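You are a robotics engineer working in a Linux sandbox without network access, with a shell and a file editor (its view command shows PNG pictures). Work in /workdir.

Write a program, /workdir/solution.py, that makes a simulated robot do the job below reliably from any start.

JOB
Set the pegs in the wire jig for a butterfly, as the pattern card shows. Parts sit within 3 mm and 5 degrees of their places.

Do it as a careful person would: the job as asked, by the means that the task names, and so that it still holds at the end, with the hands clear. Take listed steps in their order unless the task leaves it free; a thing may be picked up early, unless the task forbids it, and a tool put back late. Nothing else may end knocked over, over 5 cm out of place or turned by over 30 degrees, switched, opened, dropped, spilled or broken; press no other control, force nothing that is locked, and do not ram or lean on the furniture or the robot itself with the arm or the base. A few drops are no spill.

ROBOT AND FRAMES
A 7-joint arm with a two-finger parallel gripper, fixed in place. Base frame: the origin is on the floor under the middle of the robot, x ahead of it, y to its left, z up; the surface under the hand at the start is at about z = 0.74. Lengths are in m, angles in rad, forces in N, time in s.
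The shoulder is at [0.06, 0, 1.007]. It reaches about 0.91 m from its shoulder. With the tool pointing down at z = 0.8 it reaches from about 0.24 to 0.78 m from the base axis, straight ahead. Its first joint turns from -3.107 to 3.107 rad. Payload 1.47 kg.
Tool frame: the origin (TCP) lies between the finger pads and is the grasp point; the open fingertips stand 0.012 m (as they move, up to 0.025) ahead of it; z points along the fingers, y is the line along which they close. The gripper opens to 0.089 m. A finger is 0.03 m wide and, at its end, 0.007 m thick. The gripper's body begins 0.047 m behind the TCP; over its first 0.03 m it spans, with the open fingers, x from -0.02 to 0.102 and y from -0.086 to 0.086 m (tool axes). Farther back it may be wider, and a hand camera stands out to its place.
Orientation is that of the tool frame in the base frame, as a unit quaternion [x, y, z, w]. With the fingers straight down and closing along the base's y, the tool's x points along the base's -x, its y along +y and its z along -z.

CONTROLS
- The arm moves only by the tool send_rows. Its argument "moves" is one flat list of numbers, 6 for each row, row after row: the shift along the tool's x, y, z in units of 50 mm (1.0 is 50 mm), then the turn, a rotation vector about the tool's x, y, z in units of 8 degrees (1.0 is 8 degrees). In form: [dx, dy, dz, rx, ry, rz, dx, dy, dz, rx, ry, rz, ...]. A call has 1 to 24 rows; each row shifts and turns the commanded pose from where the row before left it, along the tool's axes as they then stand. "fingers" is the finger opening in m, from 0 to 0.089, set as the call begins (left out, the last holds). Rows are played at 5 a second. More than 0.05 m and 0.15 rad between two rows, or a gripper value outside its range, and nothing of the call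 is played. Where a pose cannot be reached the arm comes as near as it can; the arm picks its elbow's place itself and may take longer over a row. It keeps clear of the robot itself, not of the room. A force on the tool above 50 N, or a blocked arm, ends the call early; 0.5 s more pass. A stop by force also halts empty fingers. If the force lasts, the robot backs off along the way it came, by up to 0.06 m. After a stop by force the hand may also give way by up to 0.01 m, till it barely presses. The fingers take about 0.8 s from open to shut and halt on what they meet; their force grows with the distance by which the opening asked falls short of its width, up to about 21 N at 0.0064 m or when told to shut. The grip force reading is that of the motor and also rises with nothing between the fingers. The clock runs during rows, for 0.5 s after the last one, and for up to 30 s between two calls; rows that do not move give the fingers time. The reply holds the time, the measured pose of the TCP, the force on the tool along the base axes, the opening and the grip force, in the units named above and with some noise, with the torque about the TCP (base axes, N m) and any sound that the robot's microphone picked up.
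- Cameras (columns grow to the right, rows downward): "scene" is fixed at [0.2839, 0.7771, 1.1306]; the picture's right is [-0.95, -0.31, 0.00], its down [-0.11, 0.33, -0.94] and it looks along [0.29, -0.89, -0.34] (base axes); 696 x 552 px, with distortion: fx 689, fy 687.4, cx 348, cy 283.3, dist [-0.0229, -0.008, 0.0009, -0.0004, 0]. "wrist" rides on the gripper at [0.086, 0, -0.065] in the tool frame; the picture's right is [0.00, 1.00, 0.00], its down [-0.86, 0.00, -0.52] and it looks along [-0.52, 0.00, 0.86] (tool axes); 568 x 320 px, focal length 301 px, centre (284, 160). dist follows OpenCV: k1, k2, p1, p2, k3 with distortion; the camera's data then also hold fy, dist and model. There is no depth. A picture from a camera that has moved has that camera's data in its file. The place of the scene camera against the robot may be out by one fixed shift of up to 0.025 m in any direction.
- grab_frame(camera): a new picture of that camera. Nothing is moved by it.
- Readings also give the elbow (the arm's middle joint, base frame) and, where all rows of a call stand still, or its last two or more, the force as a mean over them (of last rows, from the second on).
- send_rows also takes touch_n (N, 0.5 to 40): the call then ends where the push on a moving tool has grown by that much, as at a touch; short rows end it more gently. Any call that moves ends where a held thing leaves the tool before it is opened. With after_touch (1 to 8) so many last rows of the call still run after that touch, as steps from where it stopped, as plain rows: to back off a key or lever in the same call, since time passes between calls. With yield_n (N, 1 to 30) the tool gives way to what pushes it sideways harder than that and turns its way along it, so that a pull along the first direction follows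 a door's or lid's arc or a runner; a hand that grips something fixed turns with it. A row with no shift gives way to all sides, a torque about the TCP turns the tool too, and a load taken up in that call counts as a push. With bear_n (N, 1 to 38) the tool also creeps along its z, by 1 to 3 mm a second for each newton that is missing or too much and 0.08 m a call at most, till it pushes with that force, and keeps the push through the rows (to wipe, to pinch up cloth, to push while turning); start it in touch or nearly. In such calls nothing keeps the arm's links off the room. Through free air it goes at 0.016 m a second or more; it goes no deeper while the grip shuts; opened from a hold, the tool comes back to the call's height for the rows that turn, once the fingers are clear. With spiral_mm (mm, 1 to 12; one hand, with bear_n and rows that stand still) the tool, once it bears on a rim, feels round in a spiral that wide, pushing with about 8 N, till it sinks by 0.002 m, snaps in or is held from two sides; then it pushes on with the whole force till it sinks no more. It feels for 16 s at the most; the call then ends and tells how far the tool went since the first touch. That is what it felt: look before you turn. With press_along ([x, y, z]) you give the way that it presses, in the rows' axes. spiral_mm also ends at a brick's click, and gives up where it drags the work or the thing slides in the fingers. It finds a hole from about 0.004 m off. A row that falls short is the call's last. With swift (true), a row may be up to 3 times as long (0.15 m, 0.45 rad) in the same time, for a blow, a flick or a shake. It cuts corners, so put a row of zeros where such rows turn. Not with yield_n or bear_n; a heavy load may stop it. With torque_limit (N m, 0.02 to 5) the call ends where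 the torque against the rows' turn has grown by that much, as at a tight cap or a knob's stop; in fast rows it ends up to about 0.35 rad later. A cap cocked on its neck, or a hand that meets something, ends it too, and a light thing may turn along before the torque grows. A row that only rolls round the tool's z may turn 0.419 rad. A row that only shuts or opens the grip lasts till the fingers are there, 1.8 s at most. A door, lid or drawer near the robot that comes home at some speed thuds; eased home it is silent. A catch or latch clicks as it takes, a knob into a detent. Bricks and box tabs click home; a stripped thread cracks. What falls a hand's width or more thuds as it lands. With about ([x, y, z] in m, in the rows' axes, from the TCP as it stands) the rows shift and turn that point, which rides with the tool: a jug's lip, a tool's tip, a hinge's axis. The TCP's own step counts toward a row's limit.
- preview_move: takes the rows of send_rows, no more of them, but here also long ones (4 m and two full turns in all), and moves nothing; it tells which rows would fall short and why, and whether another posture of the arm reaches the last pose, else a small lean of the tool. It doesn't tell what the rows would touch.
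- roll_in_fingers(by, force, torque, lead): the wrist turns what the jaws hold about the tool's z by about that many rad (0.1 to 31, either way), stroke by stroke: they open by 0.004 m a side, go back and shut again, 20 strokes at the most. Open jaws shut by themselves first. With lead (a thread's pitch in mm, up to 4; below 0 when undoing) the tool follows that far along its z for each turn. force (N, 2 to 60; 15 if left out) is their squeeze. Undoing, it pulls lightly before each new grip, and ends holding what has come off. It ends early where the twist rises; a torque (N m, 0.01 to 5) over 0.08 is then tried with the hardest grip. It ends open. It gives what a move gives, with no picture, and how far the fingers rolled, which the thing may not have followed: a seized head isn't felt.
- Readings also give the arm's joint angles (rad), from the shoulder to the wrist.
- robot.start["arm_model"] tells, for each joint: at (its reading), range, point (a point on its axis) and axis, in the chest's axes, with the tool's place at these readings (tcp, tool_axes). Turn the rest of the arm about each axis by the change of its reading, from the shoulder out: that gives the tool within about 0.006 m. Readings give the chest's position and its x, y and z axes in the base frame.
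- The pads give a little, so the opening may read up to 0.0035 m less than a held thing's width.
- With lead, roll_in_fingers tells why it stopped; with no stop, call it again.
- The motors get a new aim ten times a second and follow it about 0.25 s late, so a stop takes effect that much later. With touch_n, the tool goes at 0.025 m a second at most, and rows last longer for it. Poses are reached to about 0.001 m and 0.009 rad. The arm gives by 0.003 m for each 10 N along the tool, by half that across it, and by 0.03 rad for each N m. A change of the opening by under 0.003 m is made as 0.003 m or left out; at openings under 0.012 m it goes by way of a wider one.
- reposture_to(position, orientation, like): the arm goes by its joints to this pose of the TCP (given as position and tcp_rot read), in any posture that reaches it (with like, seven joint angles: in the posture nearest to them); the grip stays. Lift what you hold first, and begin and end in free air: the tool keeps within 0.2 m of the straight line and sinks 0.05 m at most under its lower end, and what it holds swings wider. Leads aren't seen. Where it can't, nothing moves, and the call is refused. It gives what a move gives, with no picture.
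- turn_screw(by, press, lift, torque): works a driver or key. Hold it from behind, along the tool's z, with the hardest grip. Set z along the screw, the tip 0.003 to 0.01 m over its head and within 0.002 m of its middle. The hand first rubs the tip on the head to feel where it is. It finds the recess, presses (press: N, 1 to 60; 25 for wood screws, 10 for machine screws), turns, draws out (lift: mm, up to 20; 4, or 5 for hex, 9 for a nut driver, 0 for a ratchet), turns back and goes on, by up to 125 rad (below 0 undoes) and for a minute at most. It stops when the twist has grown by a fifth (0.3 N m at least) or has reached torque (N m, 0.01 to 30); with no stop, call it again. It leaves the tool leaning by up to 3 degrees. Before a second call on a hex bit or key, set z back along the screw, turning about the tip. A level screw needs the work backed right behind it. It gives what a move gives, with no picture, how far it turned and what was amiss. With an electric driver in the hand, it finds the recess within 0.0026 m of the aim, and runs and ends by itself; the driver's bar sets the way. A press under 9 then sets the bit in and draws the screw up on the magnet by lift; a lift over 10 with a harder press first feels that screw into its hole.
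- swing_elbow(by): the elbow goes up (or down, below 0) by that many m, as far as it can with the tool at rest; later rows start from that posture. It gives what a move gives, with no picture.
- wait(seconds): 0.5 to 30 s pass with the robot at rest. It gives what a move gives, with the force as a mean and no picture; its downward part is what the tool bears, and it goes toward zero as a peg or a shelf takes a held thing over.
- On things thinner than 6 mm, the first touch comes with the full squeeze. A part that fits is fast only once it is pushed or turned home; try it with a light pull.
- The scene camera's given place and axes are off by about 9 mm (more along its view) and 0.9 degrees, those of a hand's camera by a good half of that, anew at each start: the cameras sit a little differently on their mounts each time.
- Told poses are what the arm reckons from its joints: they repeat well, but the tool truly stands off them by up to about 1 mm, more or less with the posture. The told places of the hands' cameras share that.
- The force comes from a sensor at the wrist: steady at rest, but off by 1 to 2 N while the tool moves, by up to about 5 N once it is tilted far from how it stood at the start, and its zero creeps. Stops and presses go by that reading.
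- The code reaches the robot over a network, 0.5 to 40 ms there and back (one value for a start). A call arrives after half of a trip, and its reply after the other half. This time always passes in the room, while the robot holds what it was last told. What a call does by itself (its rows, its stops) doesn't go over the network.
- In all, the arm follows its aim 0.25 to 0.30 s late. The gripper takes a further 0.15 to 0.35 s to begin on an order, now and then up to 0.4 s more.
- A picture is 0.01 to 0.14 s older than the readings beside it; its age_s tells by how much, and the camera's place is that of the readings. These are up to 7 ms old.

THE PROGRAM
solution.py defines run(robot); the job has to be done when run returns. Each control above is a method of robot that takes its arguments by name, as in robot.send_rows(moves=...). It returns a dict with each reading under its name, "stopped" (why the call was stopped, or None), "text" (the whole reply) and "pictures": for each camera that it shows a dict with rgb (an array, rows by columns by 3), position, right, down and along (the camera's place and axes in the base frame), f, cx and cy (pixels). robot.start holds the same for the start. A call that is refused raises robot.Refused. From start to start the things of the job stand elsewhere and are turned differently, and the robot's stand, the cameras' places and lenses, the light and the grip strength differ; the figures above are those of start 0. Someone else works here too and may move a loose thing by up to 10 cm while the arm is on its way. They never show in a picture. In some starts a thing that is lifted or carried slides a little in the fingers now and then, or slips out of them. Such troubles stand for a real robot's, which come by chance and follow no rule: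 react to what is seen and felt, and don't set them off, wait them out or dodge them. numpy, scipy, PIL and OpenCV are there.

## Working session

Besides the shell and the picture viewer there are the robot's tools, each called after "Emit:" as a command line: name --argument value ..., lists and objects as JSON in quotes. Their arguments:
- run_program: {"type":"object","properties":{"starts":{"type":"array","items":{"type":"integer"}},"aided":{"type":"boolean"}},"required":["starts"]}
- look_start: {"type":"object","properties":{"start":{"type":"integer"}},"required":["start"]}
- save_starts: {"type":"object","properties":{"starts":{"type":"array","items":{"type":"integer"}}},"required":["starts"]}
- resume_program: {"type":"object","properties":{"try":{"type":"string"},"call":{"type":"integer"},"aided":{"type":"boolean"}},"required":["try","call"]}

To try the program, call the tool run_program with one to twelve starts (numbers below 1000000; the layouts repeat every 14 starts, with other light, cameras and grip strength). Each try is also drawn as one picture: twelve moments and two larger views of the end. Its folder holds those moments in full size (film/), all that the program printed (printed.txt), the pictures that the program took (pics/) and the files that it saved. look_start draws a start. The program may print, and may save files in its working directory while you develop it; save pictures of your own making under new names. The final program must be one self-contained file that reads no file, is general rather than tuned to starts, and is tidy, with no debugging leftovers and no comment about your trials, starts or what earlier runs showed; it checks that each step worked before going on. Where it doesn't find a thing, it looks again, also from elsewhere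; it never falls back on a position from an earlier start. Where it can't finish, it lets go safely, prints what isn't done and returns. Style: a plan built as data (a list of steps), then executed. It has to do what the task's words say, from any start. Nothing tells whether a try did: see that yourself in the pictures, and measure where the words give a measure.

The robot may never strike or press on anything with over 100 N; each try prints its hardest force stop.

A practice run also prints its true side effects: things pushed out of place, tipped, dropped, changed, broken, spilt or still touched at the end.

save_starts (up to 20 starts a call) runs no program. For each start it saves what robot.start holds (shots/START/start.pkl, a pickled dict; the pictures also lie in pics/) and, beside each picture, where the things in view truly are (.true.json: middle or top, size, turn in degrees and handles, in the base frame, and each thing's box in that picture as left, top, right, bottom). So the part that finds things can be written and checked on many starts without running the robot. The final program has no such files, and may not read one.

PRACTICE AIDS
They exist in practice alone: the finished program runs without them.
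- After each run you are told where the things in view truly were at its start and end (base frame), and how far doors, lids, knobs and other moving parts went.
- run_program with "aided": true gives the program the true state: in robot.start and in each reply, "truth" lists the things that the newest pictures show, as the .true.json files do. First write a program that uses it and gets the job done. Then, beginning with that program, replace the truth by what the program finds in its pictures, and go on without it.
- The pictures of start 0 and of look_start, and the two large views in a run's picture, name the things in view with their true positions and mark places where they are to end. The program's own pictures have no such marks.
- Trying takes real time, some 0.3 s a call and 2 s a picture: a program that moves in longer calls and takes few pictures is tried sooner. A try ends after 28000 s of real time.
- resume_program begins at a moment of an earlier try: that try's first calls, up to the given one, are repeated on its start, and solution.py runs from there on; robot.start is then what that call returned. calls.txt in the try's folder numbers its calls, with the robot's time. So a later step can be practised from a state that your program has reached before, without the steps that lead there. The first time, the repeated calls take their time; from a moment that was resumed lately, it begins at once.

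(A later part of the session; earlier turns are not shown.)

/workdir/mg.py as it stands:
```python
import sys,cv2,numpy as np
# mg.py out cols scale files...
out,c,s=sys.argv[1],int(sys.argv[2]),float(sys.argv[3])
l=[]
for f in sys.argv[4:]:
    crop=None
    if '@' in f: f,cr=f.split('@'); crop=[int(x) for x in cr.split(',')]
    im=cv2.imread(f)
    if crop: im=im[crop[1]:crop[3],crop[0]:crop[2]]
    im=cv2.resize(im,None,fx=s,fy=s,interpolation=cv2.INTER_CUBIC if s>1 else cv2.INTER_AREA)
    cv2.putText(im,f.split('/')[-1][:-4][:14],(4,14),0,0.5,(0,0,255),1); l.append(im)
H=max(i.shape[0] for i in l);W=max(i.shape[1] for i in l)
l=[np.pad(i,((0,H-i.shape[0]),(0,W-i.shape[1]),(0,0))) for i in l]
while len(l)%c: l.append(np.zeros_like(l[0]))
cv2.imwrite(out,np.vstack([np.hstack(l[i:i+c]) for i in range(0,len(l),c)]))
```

View /workdir/v/a.png

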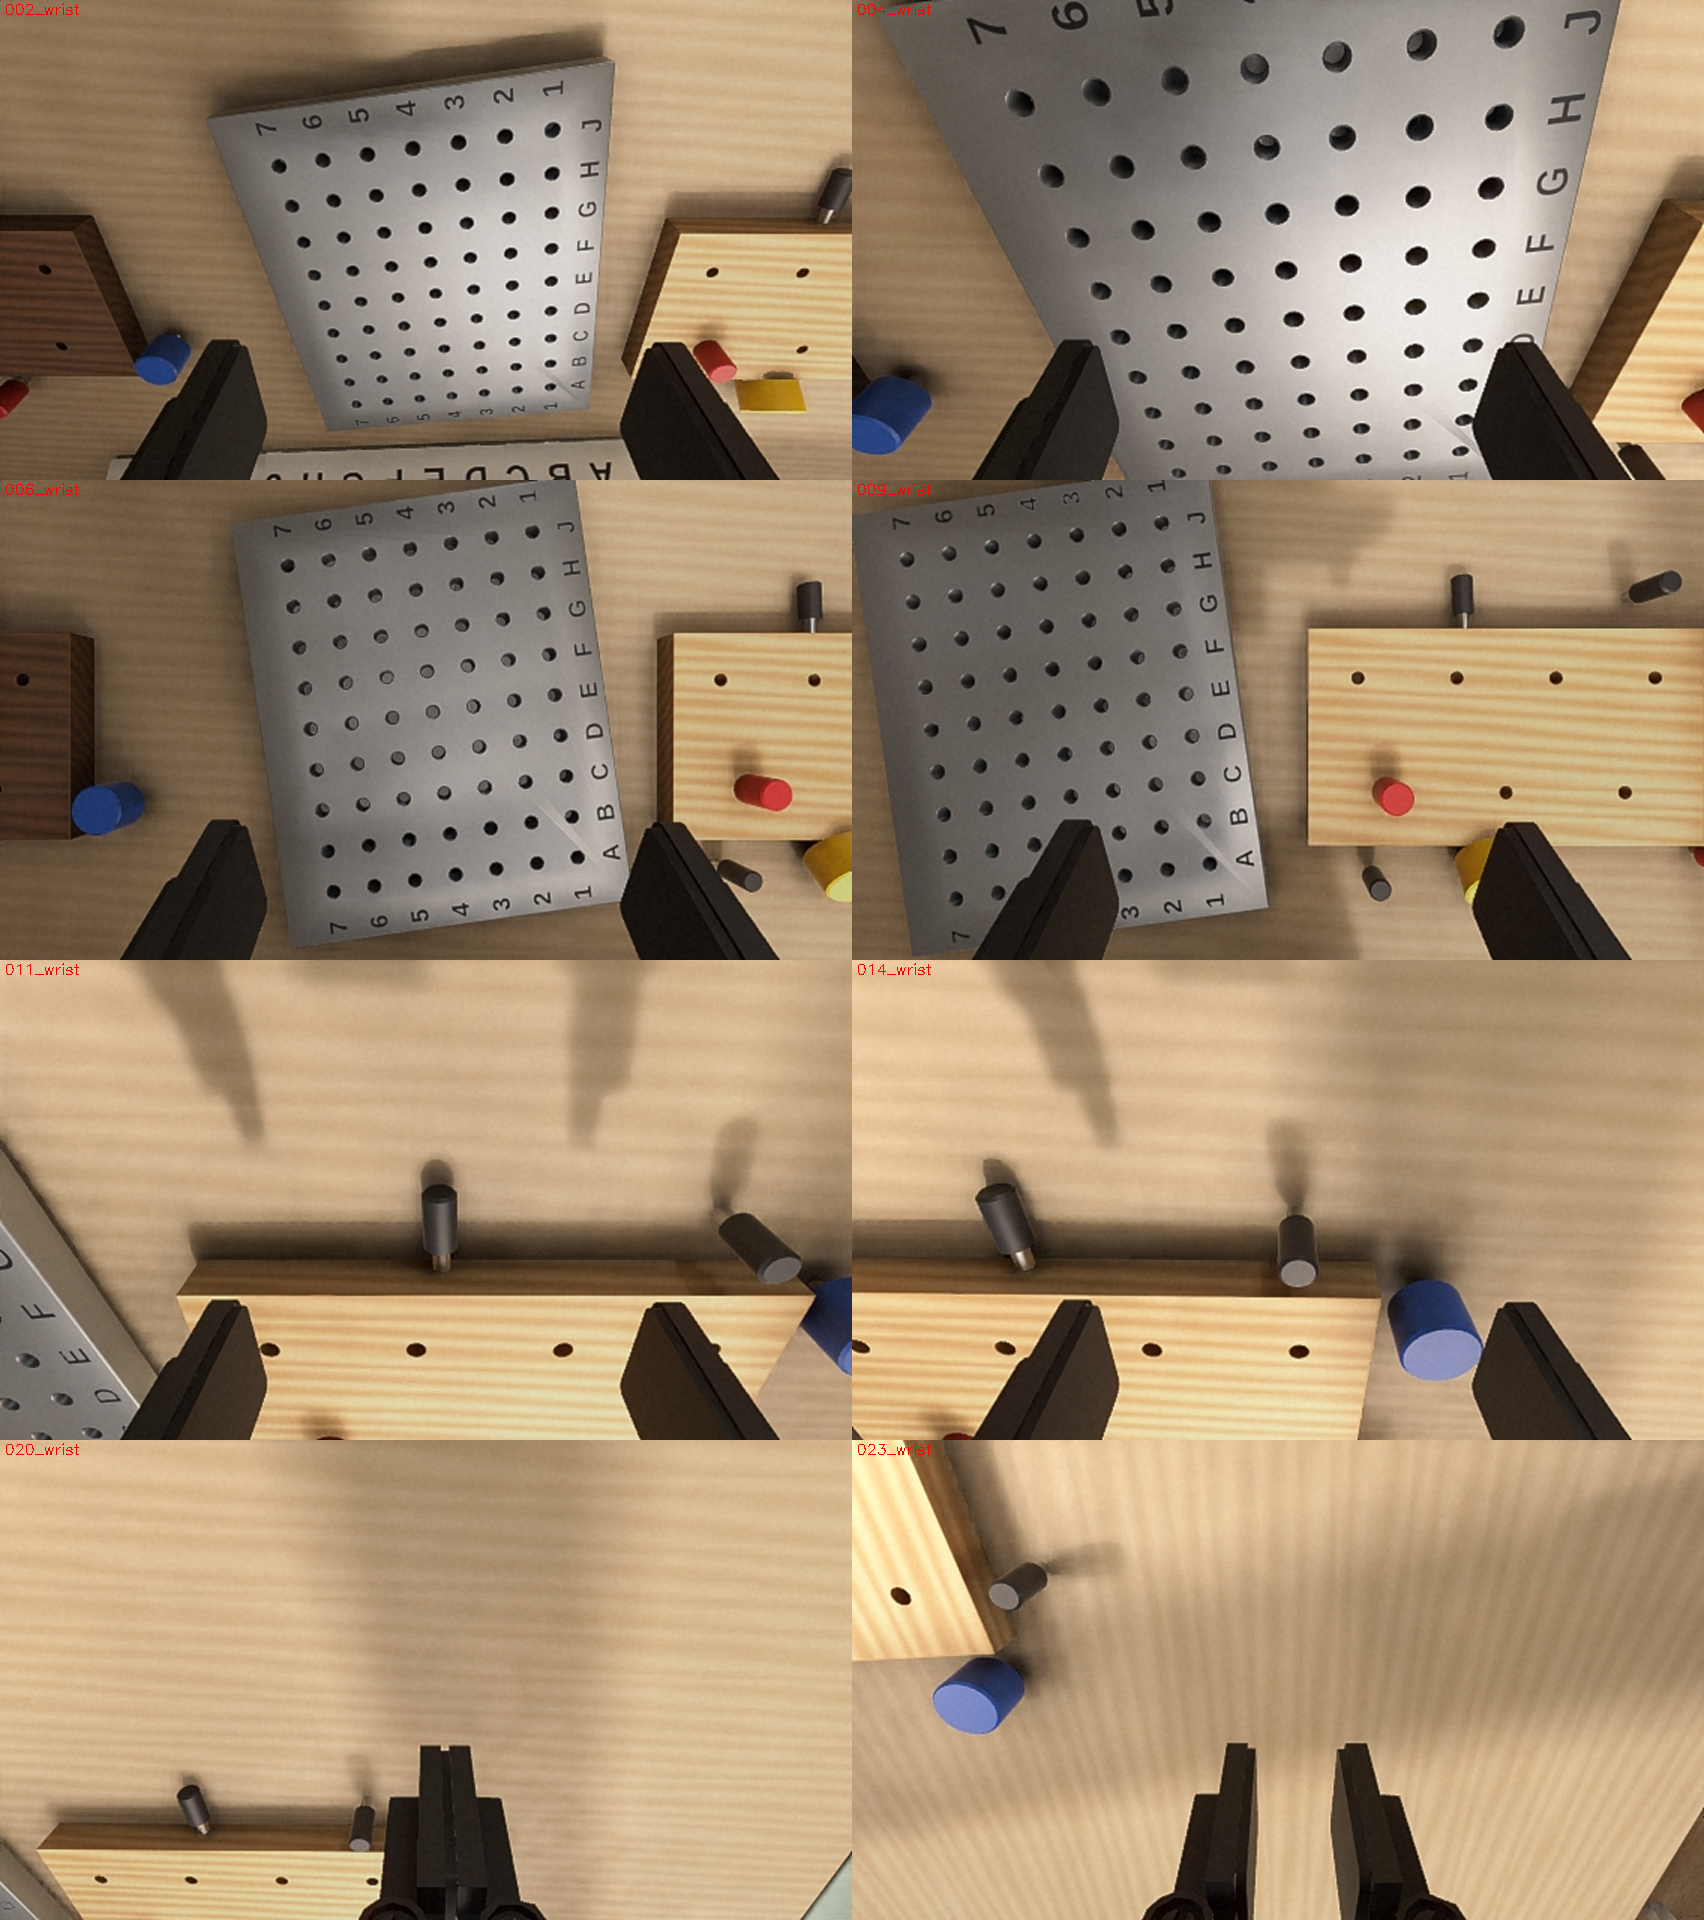

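View /workdir/v/b.png

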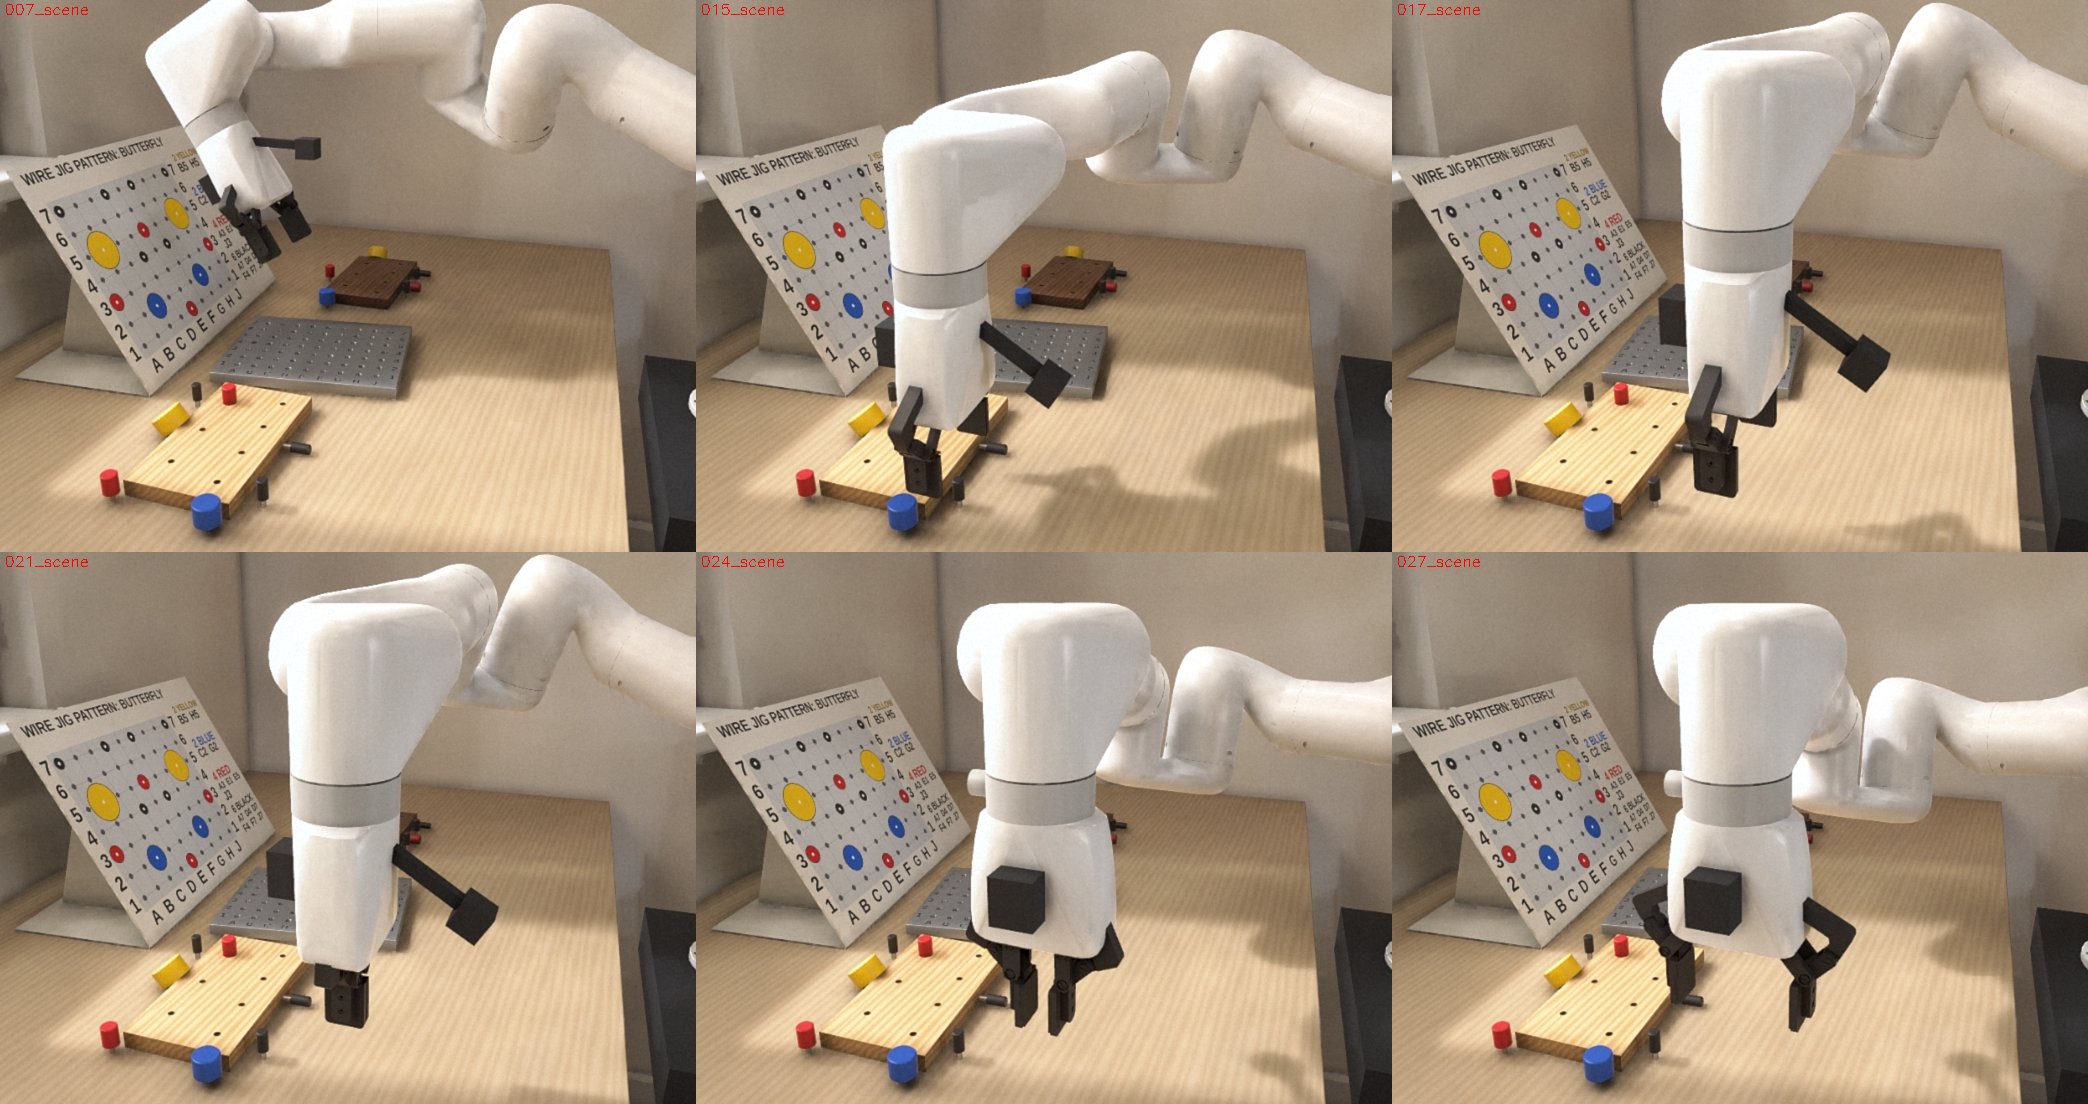

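```bash
cd /workdir
mkdir -p src; cat > src/dev_kin.py <<'E'
import numpy as np
from scipy.spatial.transform import Rotation as Rot
def rv(v): return Rot.from_rotvec(v).as_matrix()
def log(R): return Rot.from_matrix(R).as_rotvec()
DOWN=np.diag([-1.,1,-1])
def Rz(d): return rv([0,0,np.radians(d)])
def Ry(d): return rv([0,np.radians(d),0])
class Kin:
    def __init__(s,start):
        m=start['arm_model']; s.at=np.array(m['at']); s.lim=np.array(m['range'])
        c=np.array(start['chest position'])
        s.pt=np.array(m['point'])+c; s.ax=np.array(m['axis']); s.ax/=np.linalg.norm(s.ax,axis=1)[:,None]
        s.tcp=np.array(m['tcp'])+c; s.R=np.array(m['tool_axes']).T
    def fk(s,q):
        R=np.eye(3);t=np.zeros(3);P=[];A=[]
        for i in range(7):
            P.append(R@s.pt[i]+t);A.append(R@s.ax[i])
            Q=rv(s.ax[i]*(q[i]-s.at[i])); t=t+R@(s.pt[i]-Q@s.pt[i]); R=R@Q
        return R@s.tcp+t,R@s.R,np.array(P),np.array(A)
    def ik(s,p,R,q,fix=(2,)):
        q=np.array(q,float)
        for it in range(100):
            t,Q,P,A=s.fk(q)
            e=np.r_[p-t,0.3*log(R@Q.T)]
            J=np.vstack([np.cross(A,t-P).T,0.3*A.T]); J[:,list(fix)]=0
            d=J.T@np.linalg.solve(J@J.T+1e-4*np.eye(6),e); q+=d*min(1,0.4/np.abs(d).max())
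        return q,np.linalg.norm(e)
def rows_to(p0,R0,p1,R1,step=0.04,ang=0.13,n=1):
    w=log(R0.T@R1)
    n=int(max(n,np.ceil(np.linalg.norm(p1-p0)/step),np.ceil(np.linalg.norm(w)/ang)))
    out=[];R=R0
    for i in range(n):
        out.append(list(R.T@(p1-p0)/n/0.05)+list(w/n/np.radians(8))); R=R@rv(w/n)
    return out
def pose(r): return np.array(r['position'],float), Rot.from_quat(r['tcp_rot']).as_matrix()
E
cat > solution.py <<'E'
import sys,time; sys.path.insert(0,'/workdir/src')
from dev_kin import *
np.set_printoptions(suppress=True,linewidth=200)
def run(robot):
    K=Kin(robot.start)
    st={'r':robot.start,'cmd':pose(robot.start)}
    def rep(tag,p,R,t):
        r=st['r'];q,Q=pose(r);f=K.fk(r['joint angles'])
        print(tag,'real %.2f t %.1f'%(time.time()-t,r['time']),np.round((q-p)*1000,1),np.round(log(Q@R.T)*1000),r['joint angles'],'fk',np.round((f[0]-q)*1000,1),r['stopped'] or '')
    def go(p,R,still=0,tag='go',**k):
        p=np.array(p,float)
        rows=rows_to(*st['cmd'],p,R)+[[0]*6]*still
        t=time.time()
        for i in range(0,len(rows),24):
            st['r']=robot.send_rows(moves=[float(x) for r in rows[i:i+24] for x in r],**k)
        st['cmd']=(p,R); rep(tag,p,R,t)
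    def repo(p,R,seed):
        p=np.array(p,float);q,e=K.ik(p,R,seed);print('ik',q.round(3),round(e,5));t=time.time()
        try:
            st['r']=robot.reposture_to(position=list(p),orientation=list(Rot.from_matrix(R).as_quat()),like=list(q))
        except robot.Refused as e: print('refused',e);return
        st['cmd']=(p,R); rep('repo',p,R,t); print(st['r']['text'][:200].replace('\n','|'))
    go([0.45,0,0.9],DOWN)
    repo([0.45,0,0.9],Rz(-20)@DOWN,[0,0,0,1,0,1,-2.8])
    go([0.45,0,0.9],Rz(-20)@DOWN,still=2)
    for d in [0.2,0.4,0.6,0.8,1.0,1.5,2,1.5,1.0,0.8,0.6,0.4,0.2,0]:
        go([0.45+d/1000,d/1000,0.9],Rz(-20)@DOWN,tag='small %.1f'%d)
    for p,a,b in [([0.6,0.3,0.85],0,0),([0.65,0.35,0.82],0,0),([0.45,0,0.85],-20,0),([0.6,-0.35,0.85],-50,0),([0.6,-0.35,0.85],-30,0),([0.6,-0.35,0.85],0,0),([0.5,0,0.85],0,0),([0.5,0,0.85],-90,0),([0.5,0,0.85],-170,0),([0.42,0,0.85],-90,0),([0.42,0,0.85],-90,60),([0.42,0,0.85],-90,-30),([0.45,0,0.85],-20,0)]:
        go(p,Rz(a)@Ry(b)@DOWN,tag=str((p,a,b)))
        st['r']=robot.wait(seconds=1); rep('  wait',*st['cmd'],time.time())
    repo([0.5,0.1,0.9],Rz(40)@DOWN,[0,0,0,1,0,1,2.8])
    go([0.5,0.1,0.9],Rz(40)@DOWN,still=2)
    repo([0.55,0.1,0.87],Rz(60)@DOWN,[0,0,0,1,0,1,2.8])
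    go([0.55,0.1,0.87],Rz(60)@DOWN,still=2)
E
```

```text
(no output)
```

Emit:
run_program --starts '[0]'

```text
start 0: the program ran to its end; ended at 79 s after 47 calls; force stops 0; side effects: none; picture: runs/004_start0/film.png
truly, at the start (base frame, m): wire jig middle [0.575, 0.012, 0.748], turned -172.0 degrees; yellow jig peg middle [0.654, 0.235, 0.755], turned -58.0 degrees; yellow jig peg middle [0.613, -0.392, 0.755], turned 173.0 degrees; blue jig peg middle [0.625, -0.158, 0.755], turned -51.0 degrees; blue jig peg middle [0.545, 0.357, 0.755], turned -50.0 degrees; red jig peg middle [0.649, 0.35, 0.755], turned 117.0 degrees; red jig peg middle [0.663, -0.276, 0.755], turned 52.0 degrees; red jig peg middle [0.616, 0.18, 0.763], turned -90.0 degrees; red jig peg middle [0.518, -0.274, 0.748], turned 87.0 degrees; black jig peg middle [0.513, 0.313, 0.755], turned 140.0 degrees; black jig peg middle [0.518, -0.241, 0.755], turned -126.0 degrees; black jig peg middle [0.518, 0.223, 0.745], turned 93.0 degrees; black jig peg middle [0.518, -0.354, 0.745], turned 89.0 degrees; black jig peg middle [0.661, 0.174, 0.755], turned 23.0 degrees; black jig peg middle [0.518, -0.311, 0.755], turned -21.0 degrees; pale peg block middle [0.588, 0.24, 0.749], turned -90.0 degrees
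truly, at the end (base frame, m): wire jig middle [0.575, 0.012, 0.748], turned -172.0 degrees; yellow jig peg middle [0.654, 0.235, 0.755], turned -58.0 degrees; yellow jig peg middle [0.613, -0.392, 0.755], turned 173.0 degrees; blue jig peg middle [0.625, -0.158, 0.755], turned -51.0 degrees; blue jig peg middle [0.545, 0.357, 0.755], turned -50.0 degrees; red jig peg middle [0.649, 0.35, 0.755], turned 117.0 degrees; red jig peg middle [0.616, 0.18, 0.763], turned -90.0 degrees; red jig peg middle [0.518, -0.274, 0.748], turned 87.0 degrees; black jig peg middle [0.513, 0.313, 0.755], turned 140.0 degrees; black jig peg middle [0.518, -0.241, 0.755], turned -126.0 degrees; black jig peg middle [0.518, 0.223, 0.745], turned 93.0 degrees; black jig peg middle [0.518, -0.354, 0.745], turned 89.0 degrees; black jig peg middle [0.661, 0.174, 0.755], turned 23.0 degrees; black jig peg middle [0.518, -0.311, 0.755], turned -21.0 degrees; pale peg block middle [0.588, 0.24, 0.749], turned -90.0 degrees; pattern card middle [0.834, -0.029, 0.873], turned -86.0 degrees
48.2 [32.7  7.  -0.7] [ -0.   3. -91.] [-1.232, 1.491, 1.761, 2.075, -1.405, 1.696, -0.62] fk [0.3 0.4 0.2] 
([0.5, 0, 0.85], -170, 0) real 0.86 t 51.0 [33.1  7.1 -0.7] [  2.   0. -92.] [-1.246, 1.41, 1.723, 2.079, -1.356, 1.623, 0.766] fk [-0.   0.4  0.4] 
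  wait real 0.00 t 52.5 [33.   7.  -0.8] [  2.   2. -88.] [-1.246, 1.41, 1.723, 2.079, -1.356, 1.623, 0.764] fk [0.1 0.5 0.5] 
([0.42, 0, 0.85], -90, 0) real 1.16 t 55.2 [32.9 15.  -0.5] [  0.   0. -95.] [-1.417, 1.529, 1.817, 2.36, -1.365, 1.714, -0.513] fk [-0.  -0.7  0. ] 
  wait real 0.00 t 56.7 [33.2 14.8 -1.5] [  3.   0. -92.] [-1.417, 1.531, 1.815, 2.361, -1.368, 1.712, -0.515] fk [-0.  -0.   0.2] 
([0.42, 0, 0.85], -90, 60) real 0.77 t 59.1 [33.  14.1 -0.8] [ -3.  -3. -90.] [-1.888, 1.77, 1.47, 2.342, -0.838, 1.141, -1.216] fk [0.2 0.2 0.5] 
  wait real 0.00 t 60.6 [33.  14.4 -0.9] [ -3.  -3. -90.] [-1.888, 1.77, 1.47, 2.342, -0.84, 1.141, -1.215] fk [ 0.3 -0.3  0.3] 
([0.42, 0, 0.85], -90, -30) real 1.06 t 63.9 [33.9 14.8 -0.4] [ -2.   3. -94.] [-1.091, 0.766, 1.55, 2.265, -1.14, 1.553, -0.424] fk [0.2 0.5 0.1] 
  wait real 0.00 t 65.4 [33.6 14.5 -0.8] [ -2.   3. -94.] [-1.094, 0.766, 1.552, 2.267, -1.14, 1.553, -0.424] fk [0.  0.4 0.5] 
([0.45, 0, 0.85], -20, 0) real 1.20 t 68.2 [32.8 12.4 -0.9] [  2.  -0. -90.] [-1.408, 1.208, 1.696, 2.274, -1.211, 1.428, -1.84] fk [-0.3 -0.   0.2] 
  wait real 0.00 t 69.7 [32.6 11.9 -1.2] [  4.  -1. -90.] [-1.41, 1.208, 1.695, 2.276, -1.213, 1.426, -1.838] fk [-0.2  0.  -0. ] 
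ik [0.224 0.022 0.    2.219 0.    0.901 2.667] 0.0
repo real 1.95 t 75.5 [ 0.4 -0.5  0.2] [ 1.  3. -2.] [0.019, 0.023, 0.202, 2.217, -0.005, 0.904, 2.672] fk [-0.1 -0.9  0.1] 
time: 75.5|position: [0.5004, 0.0995, 0.9002]|tcp_rot: [-0.341, 0.94, 0.001, -0.001]|wrist_force: [-0.2, -0.3, 0.4]|wrist_torque: [0.04, -0.04, 0.0]|gripper_width: 0.0889|grip_force: 0.2|joint angles:
go real 0.68 t 76.6 [ 0.4 -0.5  0.1] [ 1.  3. -2.] [0.019, 0.023, 0.204, 2.217, -0.005, 0.904, 2.67] fk [-0.3 -0.   0.2] 
ik [ 0.201  0.217  0.     2.066 -0.     0.859  2.296] 0.0
repo real 0.43 t 77.8 [ 0.1 -0.2 -0.5] [ 2.  1. -2.] [0.204, 0.218, -0.003, 2.066, 0.003, 0.857, 2.293] fk [0.1 0.4 0. ] 
time: 77.8|position: [0.5501, 0.0998, 0.8695]|tcp_rot: [-0.499, 0.866, 0.001, 0.0]|wrist_force: [0.0, -0.4, 0.4]|wrist_torque: [0.05, -0.01, 0.0]|gripper_width: 0.0889|grip_force: 0.1|joint angles: [0
go real 0.36 t 79.0 [ 0.  -0.4 -0.1] [ 1. -2. -4.] [0.204, 0.216, -0.003, 2.068, 0.003, 0.855, 2.297] fk [0.2 0.6 0. ]
```

```bash
cd /workdir; head -36 runs/004_start0/printed.txt | cut -c1-260
```

```text
go real 0.55 t 1.5 [-0.7 -0.2  0.1] [2. 0. 2.] [1.417, -0.749, -1.278, 2.381, -0.789, 1.162, -2.527] fk [ 0.3 -0.3  0.2] 
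ik [ 0.    -0.176  0.     2.435  0.     0.882 -2.792] 0.0
repo real 0.82 t 3.9 [-0.2  0.4 -0.3] [-4. -1. -1.] [0.019, -0.178, -0.016, 2.44, -0.009, 0.878, -2.782] fk [-0.5 -0.2 -0.3] 
time: 3.9|position: [0.4498, 0.0004, 0.8997]|tcp_rot: [0.174, 0.985, -0.002, 0.001]|wrist_force: [0.0, -0.2, 0.1]|wrist_torque: [0.03, 0.01, 0.0]|gripper_width: 0.0889|grip_force: 0.1|joint angles: [0
go real 0.38 t 5.0 [ 0.  -0.5 -0.4] [ 4.  1. -1.] [0.019, -0.176, -0.023, 2.436, 0.0, 0.881, -2.794] fk [-0.  -0.6  0.3] 
small 0.2 real 0.60 t 5.8 [-0.5  0.3 -0.5] [ 4. -1. -1.] [0.021, -0.176, -0.021, 2.438, 0.0, 0.881, -2.793] fk [-0.5 -0.  -0.3] 
small 0.4 real 0.27 t 6.5 [ 0.2  0.4 -0.4] [ 4. -1. -1.] [0.021, -0.173, -0.021, 2.435, 0.0, 0.881, -2.791] fk [-0.5 -0.4 -0.4] 
small 0.6 real 0.26 t 7.3 [-0.1  0.1 -0.4] [ 4. -1. -3.] [0.021, -0.173, -0.021, 2.435, 0.0, 0.881, -2.791] fk [-0.4 -0.3 -0.4] 
small 0.8 real 0.26 t 8.0 [-0.2 -0.1 -0.4] [ 4.  1. -1.] [0.021, -0.175, -0.021, 2.435, 0.0, 0.881, -2.791] fk [-0.3 -0.3  0.3] 
small 1.0 real 0.26 t 8.8 [-0.4 -0.3 -0.4] [ 4.  1. -1.] [0.021, -0.175, -0.021, 2.435, 0.0, 0.881, -2.791] fk [-0.3 -0.3  0.3] 
small 1.5 real 0.26 t 9.6 [-0.2  0.2 -0.5] [ 4. -1. -3.] [0.023, -0.171, -0.019, 2.431, 0.0, 0.881, -2.789] fk [0.2 0.3 0.4] 
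small 2.0 real 0.26 t 10.3 [ 0.3  0.4 -0.3] [ 4.  1. -1.] [0.023, -0.168, -0.019, 2.429, 0.002, 0.881, -2.787] fk [-0.3 -0.2 -0.2] 
small 1.5 real 0.56 t 11.1 [-0.2  0.3 -0.5] [ 4.  1. -3.] [0.023, -0.171, -0.019, 2.433, 0.0, 0.881, -2.789] fk [-0.6  0.2 -0.3] 
small 1.0 real 0.26 t 11.8 [-0.3 -0.5 -0.6] [ 4.  1. -3.] [0.021, -0.173, -0.021, 2.435, 0.0, 0.881, -2.791] fk [-0.6 -0.1 -0.2] 
small 0.8 real 0.27 t 12.6 [-0.1 -0.2 -0.6] [ 4.  1. -3.] [0.021, -0.173, -0.021, 2.435, 0.0, 0.881, -2.791] fk [-0.6 -0.2 -0.2] 
small 0.6 real 0.26 t 13.3 [ 0.1  0.  -0.6] [ 4.  1. -3.] [0.021, -0.173, -0.021, 2.435, 0.0, 0.881, -2.791] fk [-0.6 -0.2 -0.2] 
small 0.4 real 0.26 t 14.1 [ 0.3  0.2 -0.6] [ 4. -1. -1.] [0.021, -0.173, -0.021, 2.435, 0.0, 0.881, -2.791] fk [-0.6 -0.2 -0.2] 
small 0.2 real 0.26 t 14.8 [ 0.5  0.4 -0.6] [ 4. -1. -1.] [0.021, -0.173, -0.021, 2.435, 0.0, 0.881, -2.791] fk [-0.6 -0.2 -0.2] 
small 0.0 real 0.26 t 15.6 [-0.3  0.3 -0.3] [ 4. -1. -3.] [0.021, -0.176, -0.021, 2.438, 0.0, 0.881, -2.793] fk [-0.5  0.2 -0.5] 
([0.6, 0.3, 0.85], 0, 0) real 1.08 t 17.9 [ 0.6  0.2 -0.2] [0. 4. 2.] [0.344, 0.628, 0.211, 1.518, -0.145, 1.014, -2.55] fk [-0.3  0.1  0.3] 
  wait real 0.00 t 19.4 [ 0.2  0.2 -0.6] [0. 0. 4.] [0.344, 0.625, 0.211, 1.524, -0.145, 1.007, -2.552] fk [-0.1  0.4  0.6] 
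([0.65, 0.35, 0.82], 0, 0) real 0.57 t 21.2 [0.4 0.1 0.5] [0. 0. 4.] [0.424, 0.942, 0.197, 1.063, -0.175, 1.152, -2.531] fk [ 0.2 -0.6  0.8] 
  wait real 0.00 t 22.7 [0.4 0.1 0.6] [0. 0. 4.] [0.424, 0.942, 0.197, 1.063, -0.175, 1.152, -2.531] fk [ 0.2 -0.6  0.7] 
([0.45, 0, 0.85], -20, 0) real 0.94 t 25.6 [-0.1  0.1  0. ] [ 2. -2.  1.] [-0.026, -0.079, 0.026, 2.501, 0.005, 0.716, -2.798] fk [ 0.1 -0.   0.2] 
  wait real 0.00 t 27.1 [0.3 0.6 0. ] [-0. -2.  1.] [-0.024, -0.077, 0.026, 2.499, 0.003, 0.717, -2.796] fk [-0.   0.1  0.1] 
([0.6, -0.35, 0.85], -50, 0) real 1.16 t 29.8 [ 0.1  0.  -0.9] [-0.  4.  4.] [-0.442, 0.723, -0.188, 1.36, 0.14, 1.077, -2.922] fk [-0.   0.2 -0.3] 
  wait real 0.00 t 31.3 [ 0.2  0.4 -0.6] [-0.  4.  4.] [-0.44, 0.719, -0.188, 1.363, 0.138, 1.075, -2.923] fk [0.4 0.4 0.9] 
([0.6, -0.35, 0.85], -30, 0) real 0.63 t 33.3 [ 0.1 -0.2 -0.4] [-2. -1. -5.] [-0.799, 0.733, 0.318, 1.365, -0.241, 1.08, -3.058] fk [-0.2 -0.5  0.5] 
  wait real 0.00 t 34.8 [ 0.1 -0.1 -0.5] [-2.  1. -5.] [-0.798, 0.733, 0.318, 1.365, -0.241, 1.08, -3.058] fk [ 0.2 -0.   0.6] 
([0.6, -0.35, 0.85], 0, 0) real 0.81 t 37.2 [ 0.1  0.7 -1.5] [ -2.   2. -92.] [-1.297, 1.52, 1.752, 1.283, -1.576, 1.761, -3.058] fk [-0.3 -0.3 -0.1] 
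  wait real 0.00 t 38.7 [ 0.1  0.9 -1.8] [ -2.   2. -92.] [-1.297, 1.52, 1.752, 1.283, -1.576, 1.761, -3.058] fk [-0.3 -0.5  0.2] 
([0.5, 0, 0.85], 0, 0) real 1.33 t 42.0 [32.6  7.5 -0.9] [ -2.   2. -90.] [-1.216, 1.553, 1.792, 2.073, -1.447, 1.758, -2.18] fk [ 0.2 -0.1  0.1] 
  wait real 0.00 t 43.5 [32.8  7.1 -1. ] [ -2.   2. -92.] [-1.216, 1.553, 1.792, 2.073, -1.447, 1.758, -2.18] fk [0.  0.3 0.2] 
([0.5, 0, 0.85], -90, 0) real 0.99 t 46.7 [32.7  7.  -0.7] [ -0.   3. -95.] [-1.232, 1.489, 1.761, 2.075, -1.405, 1.696, -0.616] fk [0.4 0.1 0.5] 
  wait real 0.00 t 48.2 [32.7  7.  -0.7] [ -0.   3. -91.] [-1.232, 1.491, 1.761, 2.075, -1.405, 1.696, -0.62] fk [0.3 0.4 0.2] 
([0.5, 0, 0.85], -170, 0) real 0.86 t 51.0 [33.1  7.1 -0.7] [  2.   0. -92.] [-1.246, 1.41, 1.723, 2.079, -1.356, 1.623, 0.766] fk [-0.   0.4  0.4] 
```

```bash
cd /workdir
cat > t_hand.py <<'E'
import sys,json,cv2,numpy as np; sys.path.insert(0,'src')
from dev_kin import *
def tip(w): return np.sqrt(.055**2-(w/2-.009)**2)-.0295
def boxes(w):
    t=tip(w);h=w/2;B=[]
    for s in (1,-1):
        B+=[((-.015,.015),(s*h,s*(h+.007)),(t-.042,t)),((-.015,.015),(s*h,s*(h+.014)),(t-.055,t-.012)),((-.012,.012),(s*h,s*(h+.043)),(t-.095,t-.05))]
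    B+=[((-.022,.022),(-.052,.052),(-.08,-.047)),((-.038,.038),(-.052,.052),(-.15,-.08)),((-.06,-.02),(-.02,.02),(-.125,-.08)),((.07,.11),(-.016,.016),(-.095,-.056)),((-.045,.045),(-.045,.045),(-.29,-.15))]
    return B
def draw(f,p,R,w,shift=(0,0,0),sc=3,crop=None,incam=False):
    c=json.load(open(f[:-3]+'json'));im=cv2.imread(f);im=cv2.resize(im,None,fx=sc,fy=sc,interpolation=cv2.INTER_CUBIC)
    im=(255*(im/255.)**0.6).astype(np.uint8)
    M=np.array([c['right'],c['down'],c['along']])
    for b in boxes(w):
        V=np.array([[x,y,z] for x in b[0] for y in b[1] for z in b[2]])
        X=(V@R.T+p+shift-np.array(c['position']))@M.T
        if X[:,2].min()<0.02: continue
        u=((X[:,:2]/X[:,2:]*c['f']+[c['cx'],c['cy']])*sc).astype(int)
        for i in range(8):
            for k in (1,2,4):
                if not i&k: cv2.line(im,tuple(u[i]),tuple(u[i|k]),(0,255,0),1)
    return im[crop[1]*sc:crop[3]*sc,crop[0]*sc:crop[2]*sc]
P='runs/003_start0/pics/';p=np.array([.42,.35,.85]);R9=Rz(86.6)@DOWN
sh=np.array([0.012,0,0.0])
a=[draw(P+'021_scene.png',p,DOWN,0,sh,3,(250,200,510,500)),draw(P+'027_scene.png',p,R9,.089,sh,3,(230,200,490,500))]
b=draw(P+'023_wrist.png',p,R9,.02,(0,0,0),6,(180,180,440,320))
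cv2.imwrite('v/a.png',np.vstack([np.hstack(a),b]))
E
python3 t_hand.py
```

```text
(no output)
```

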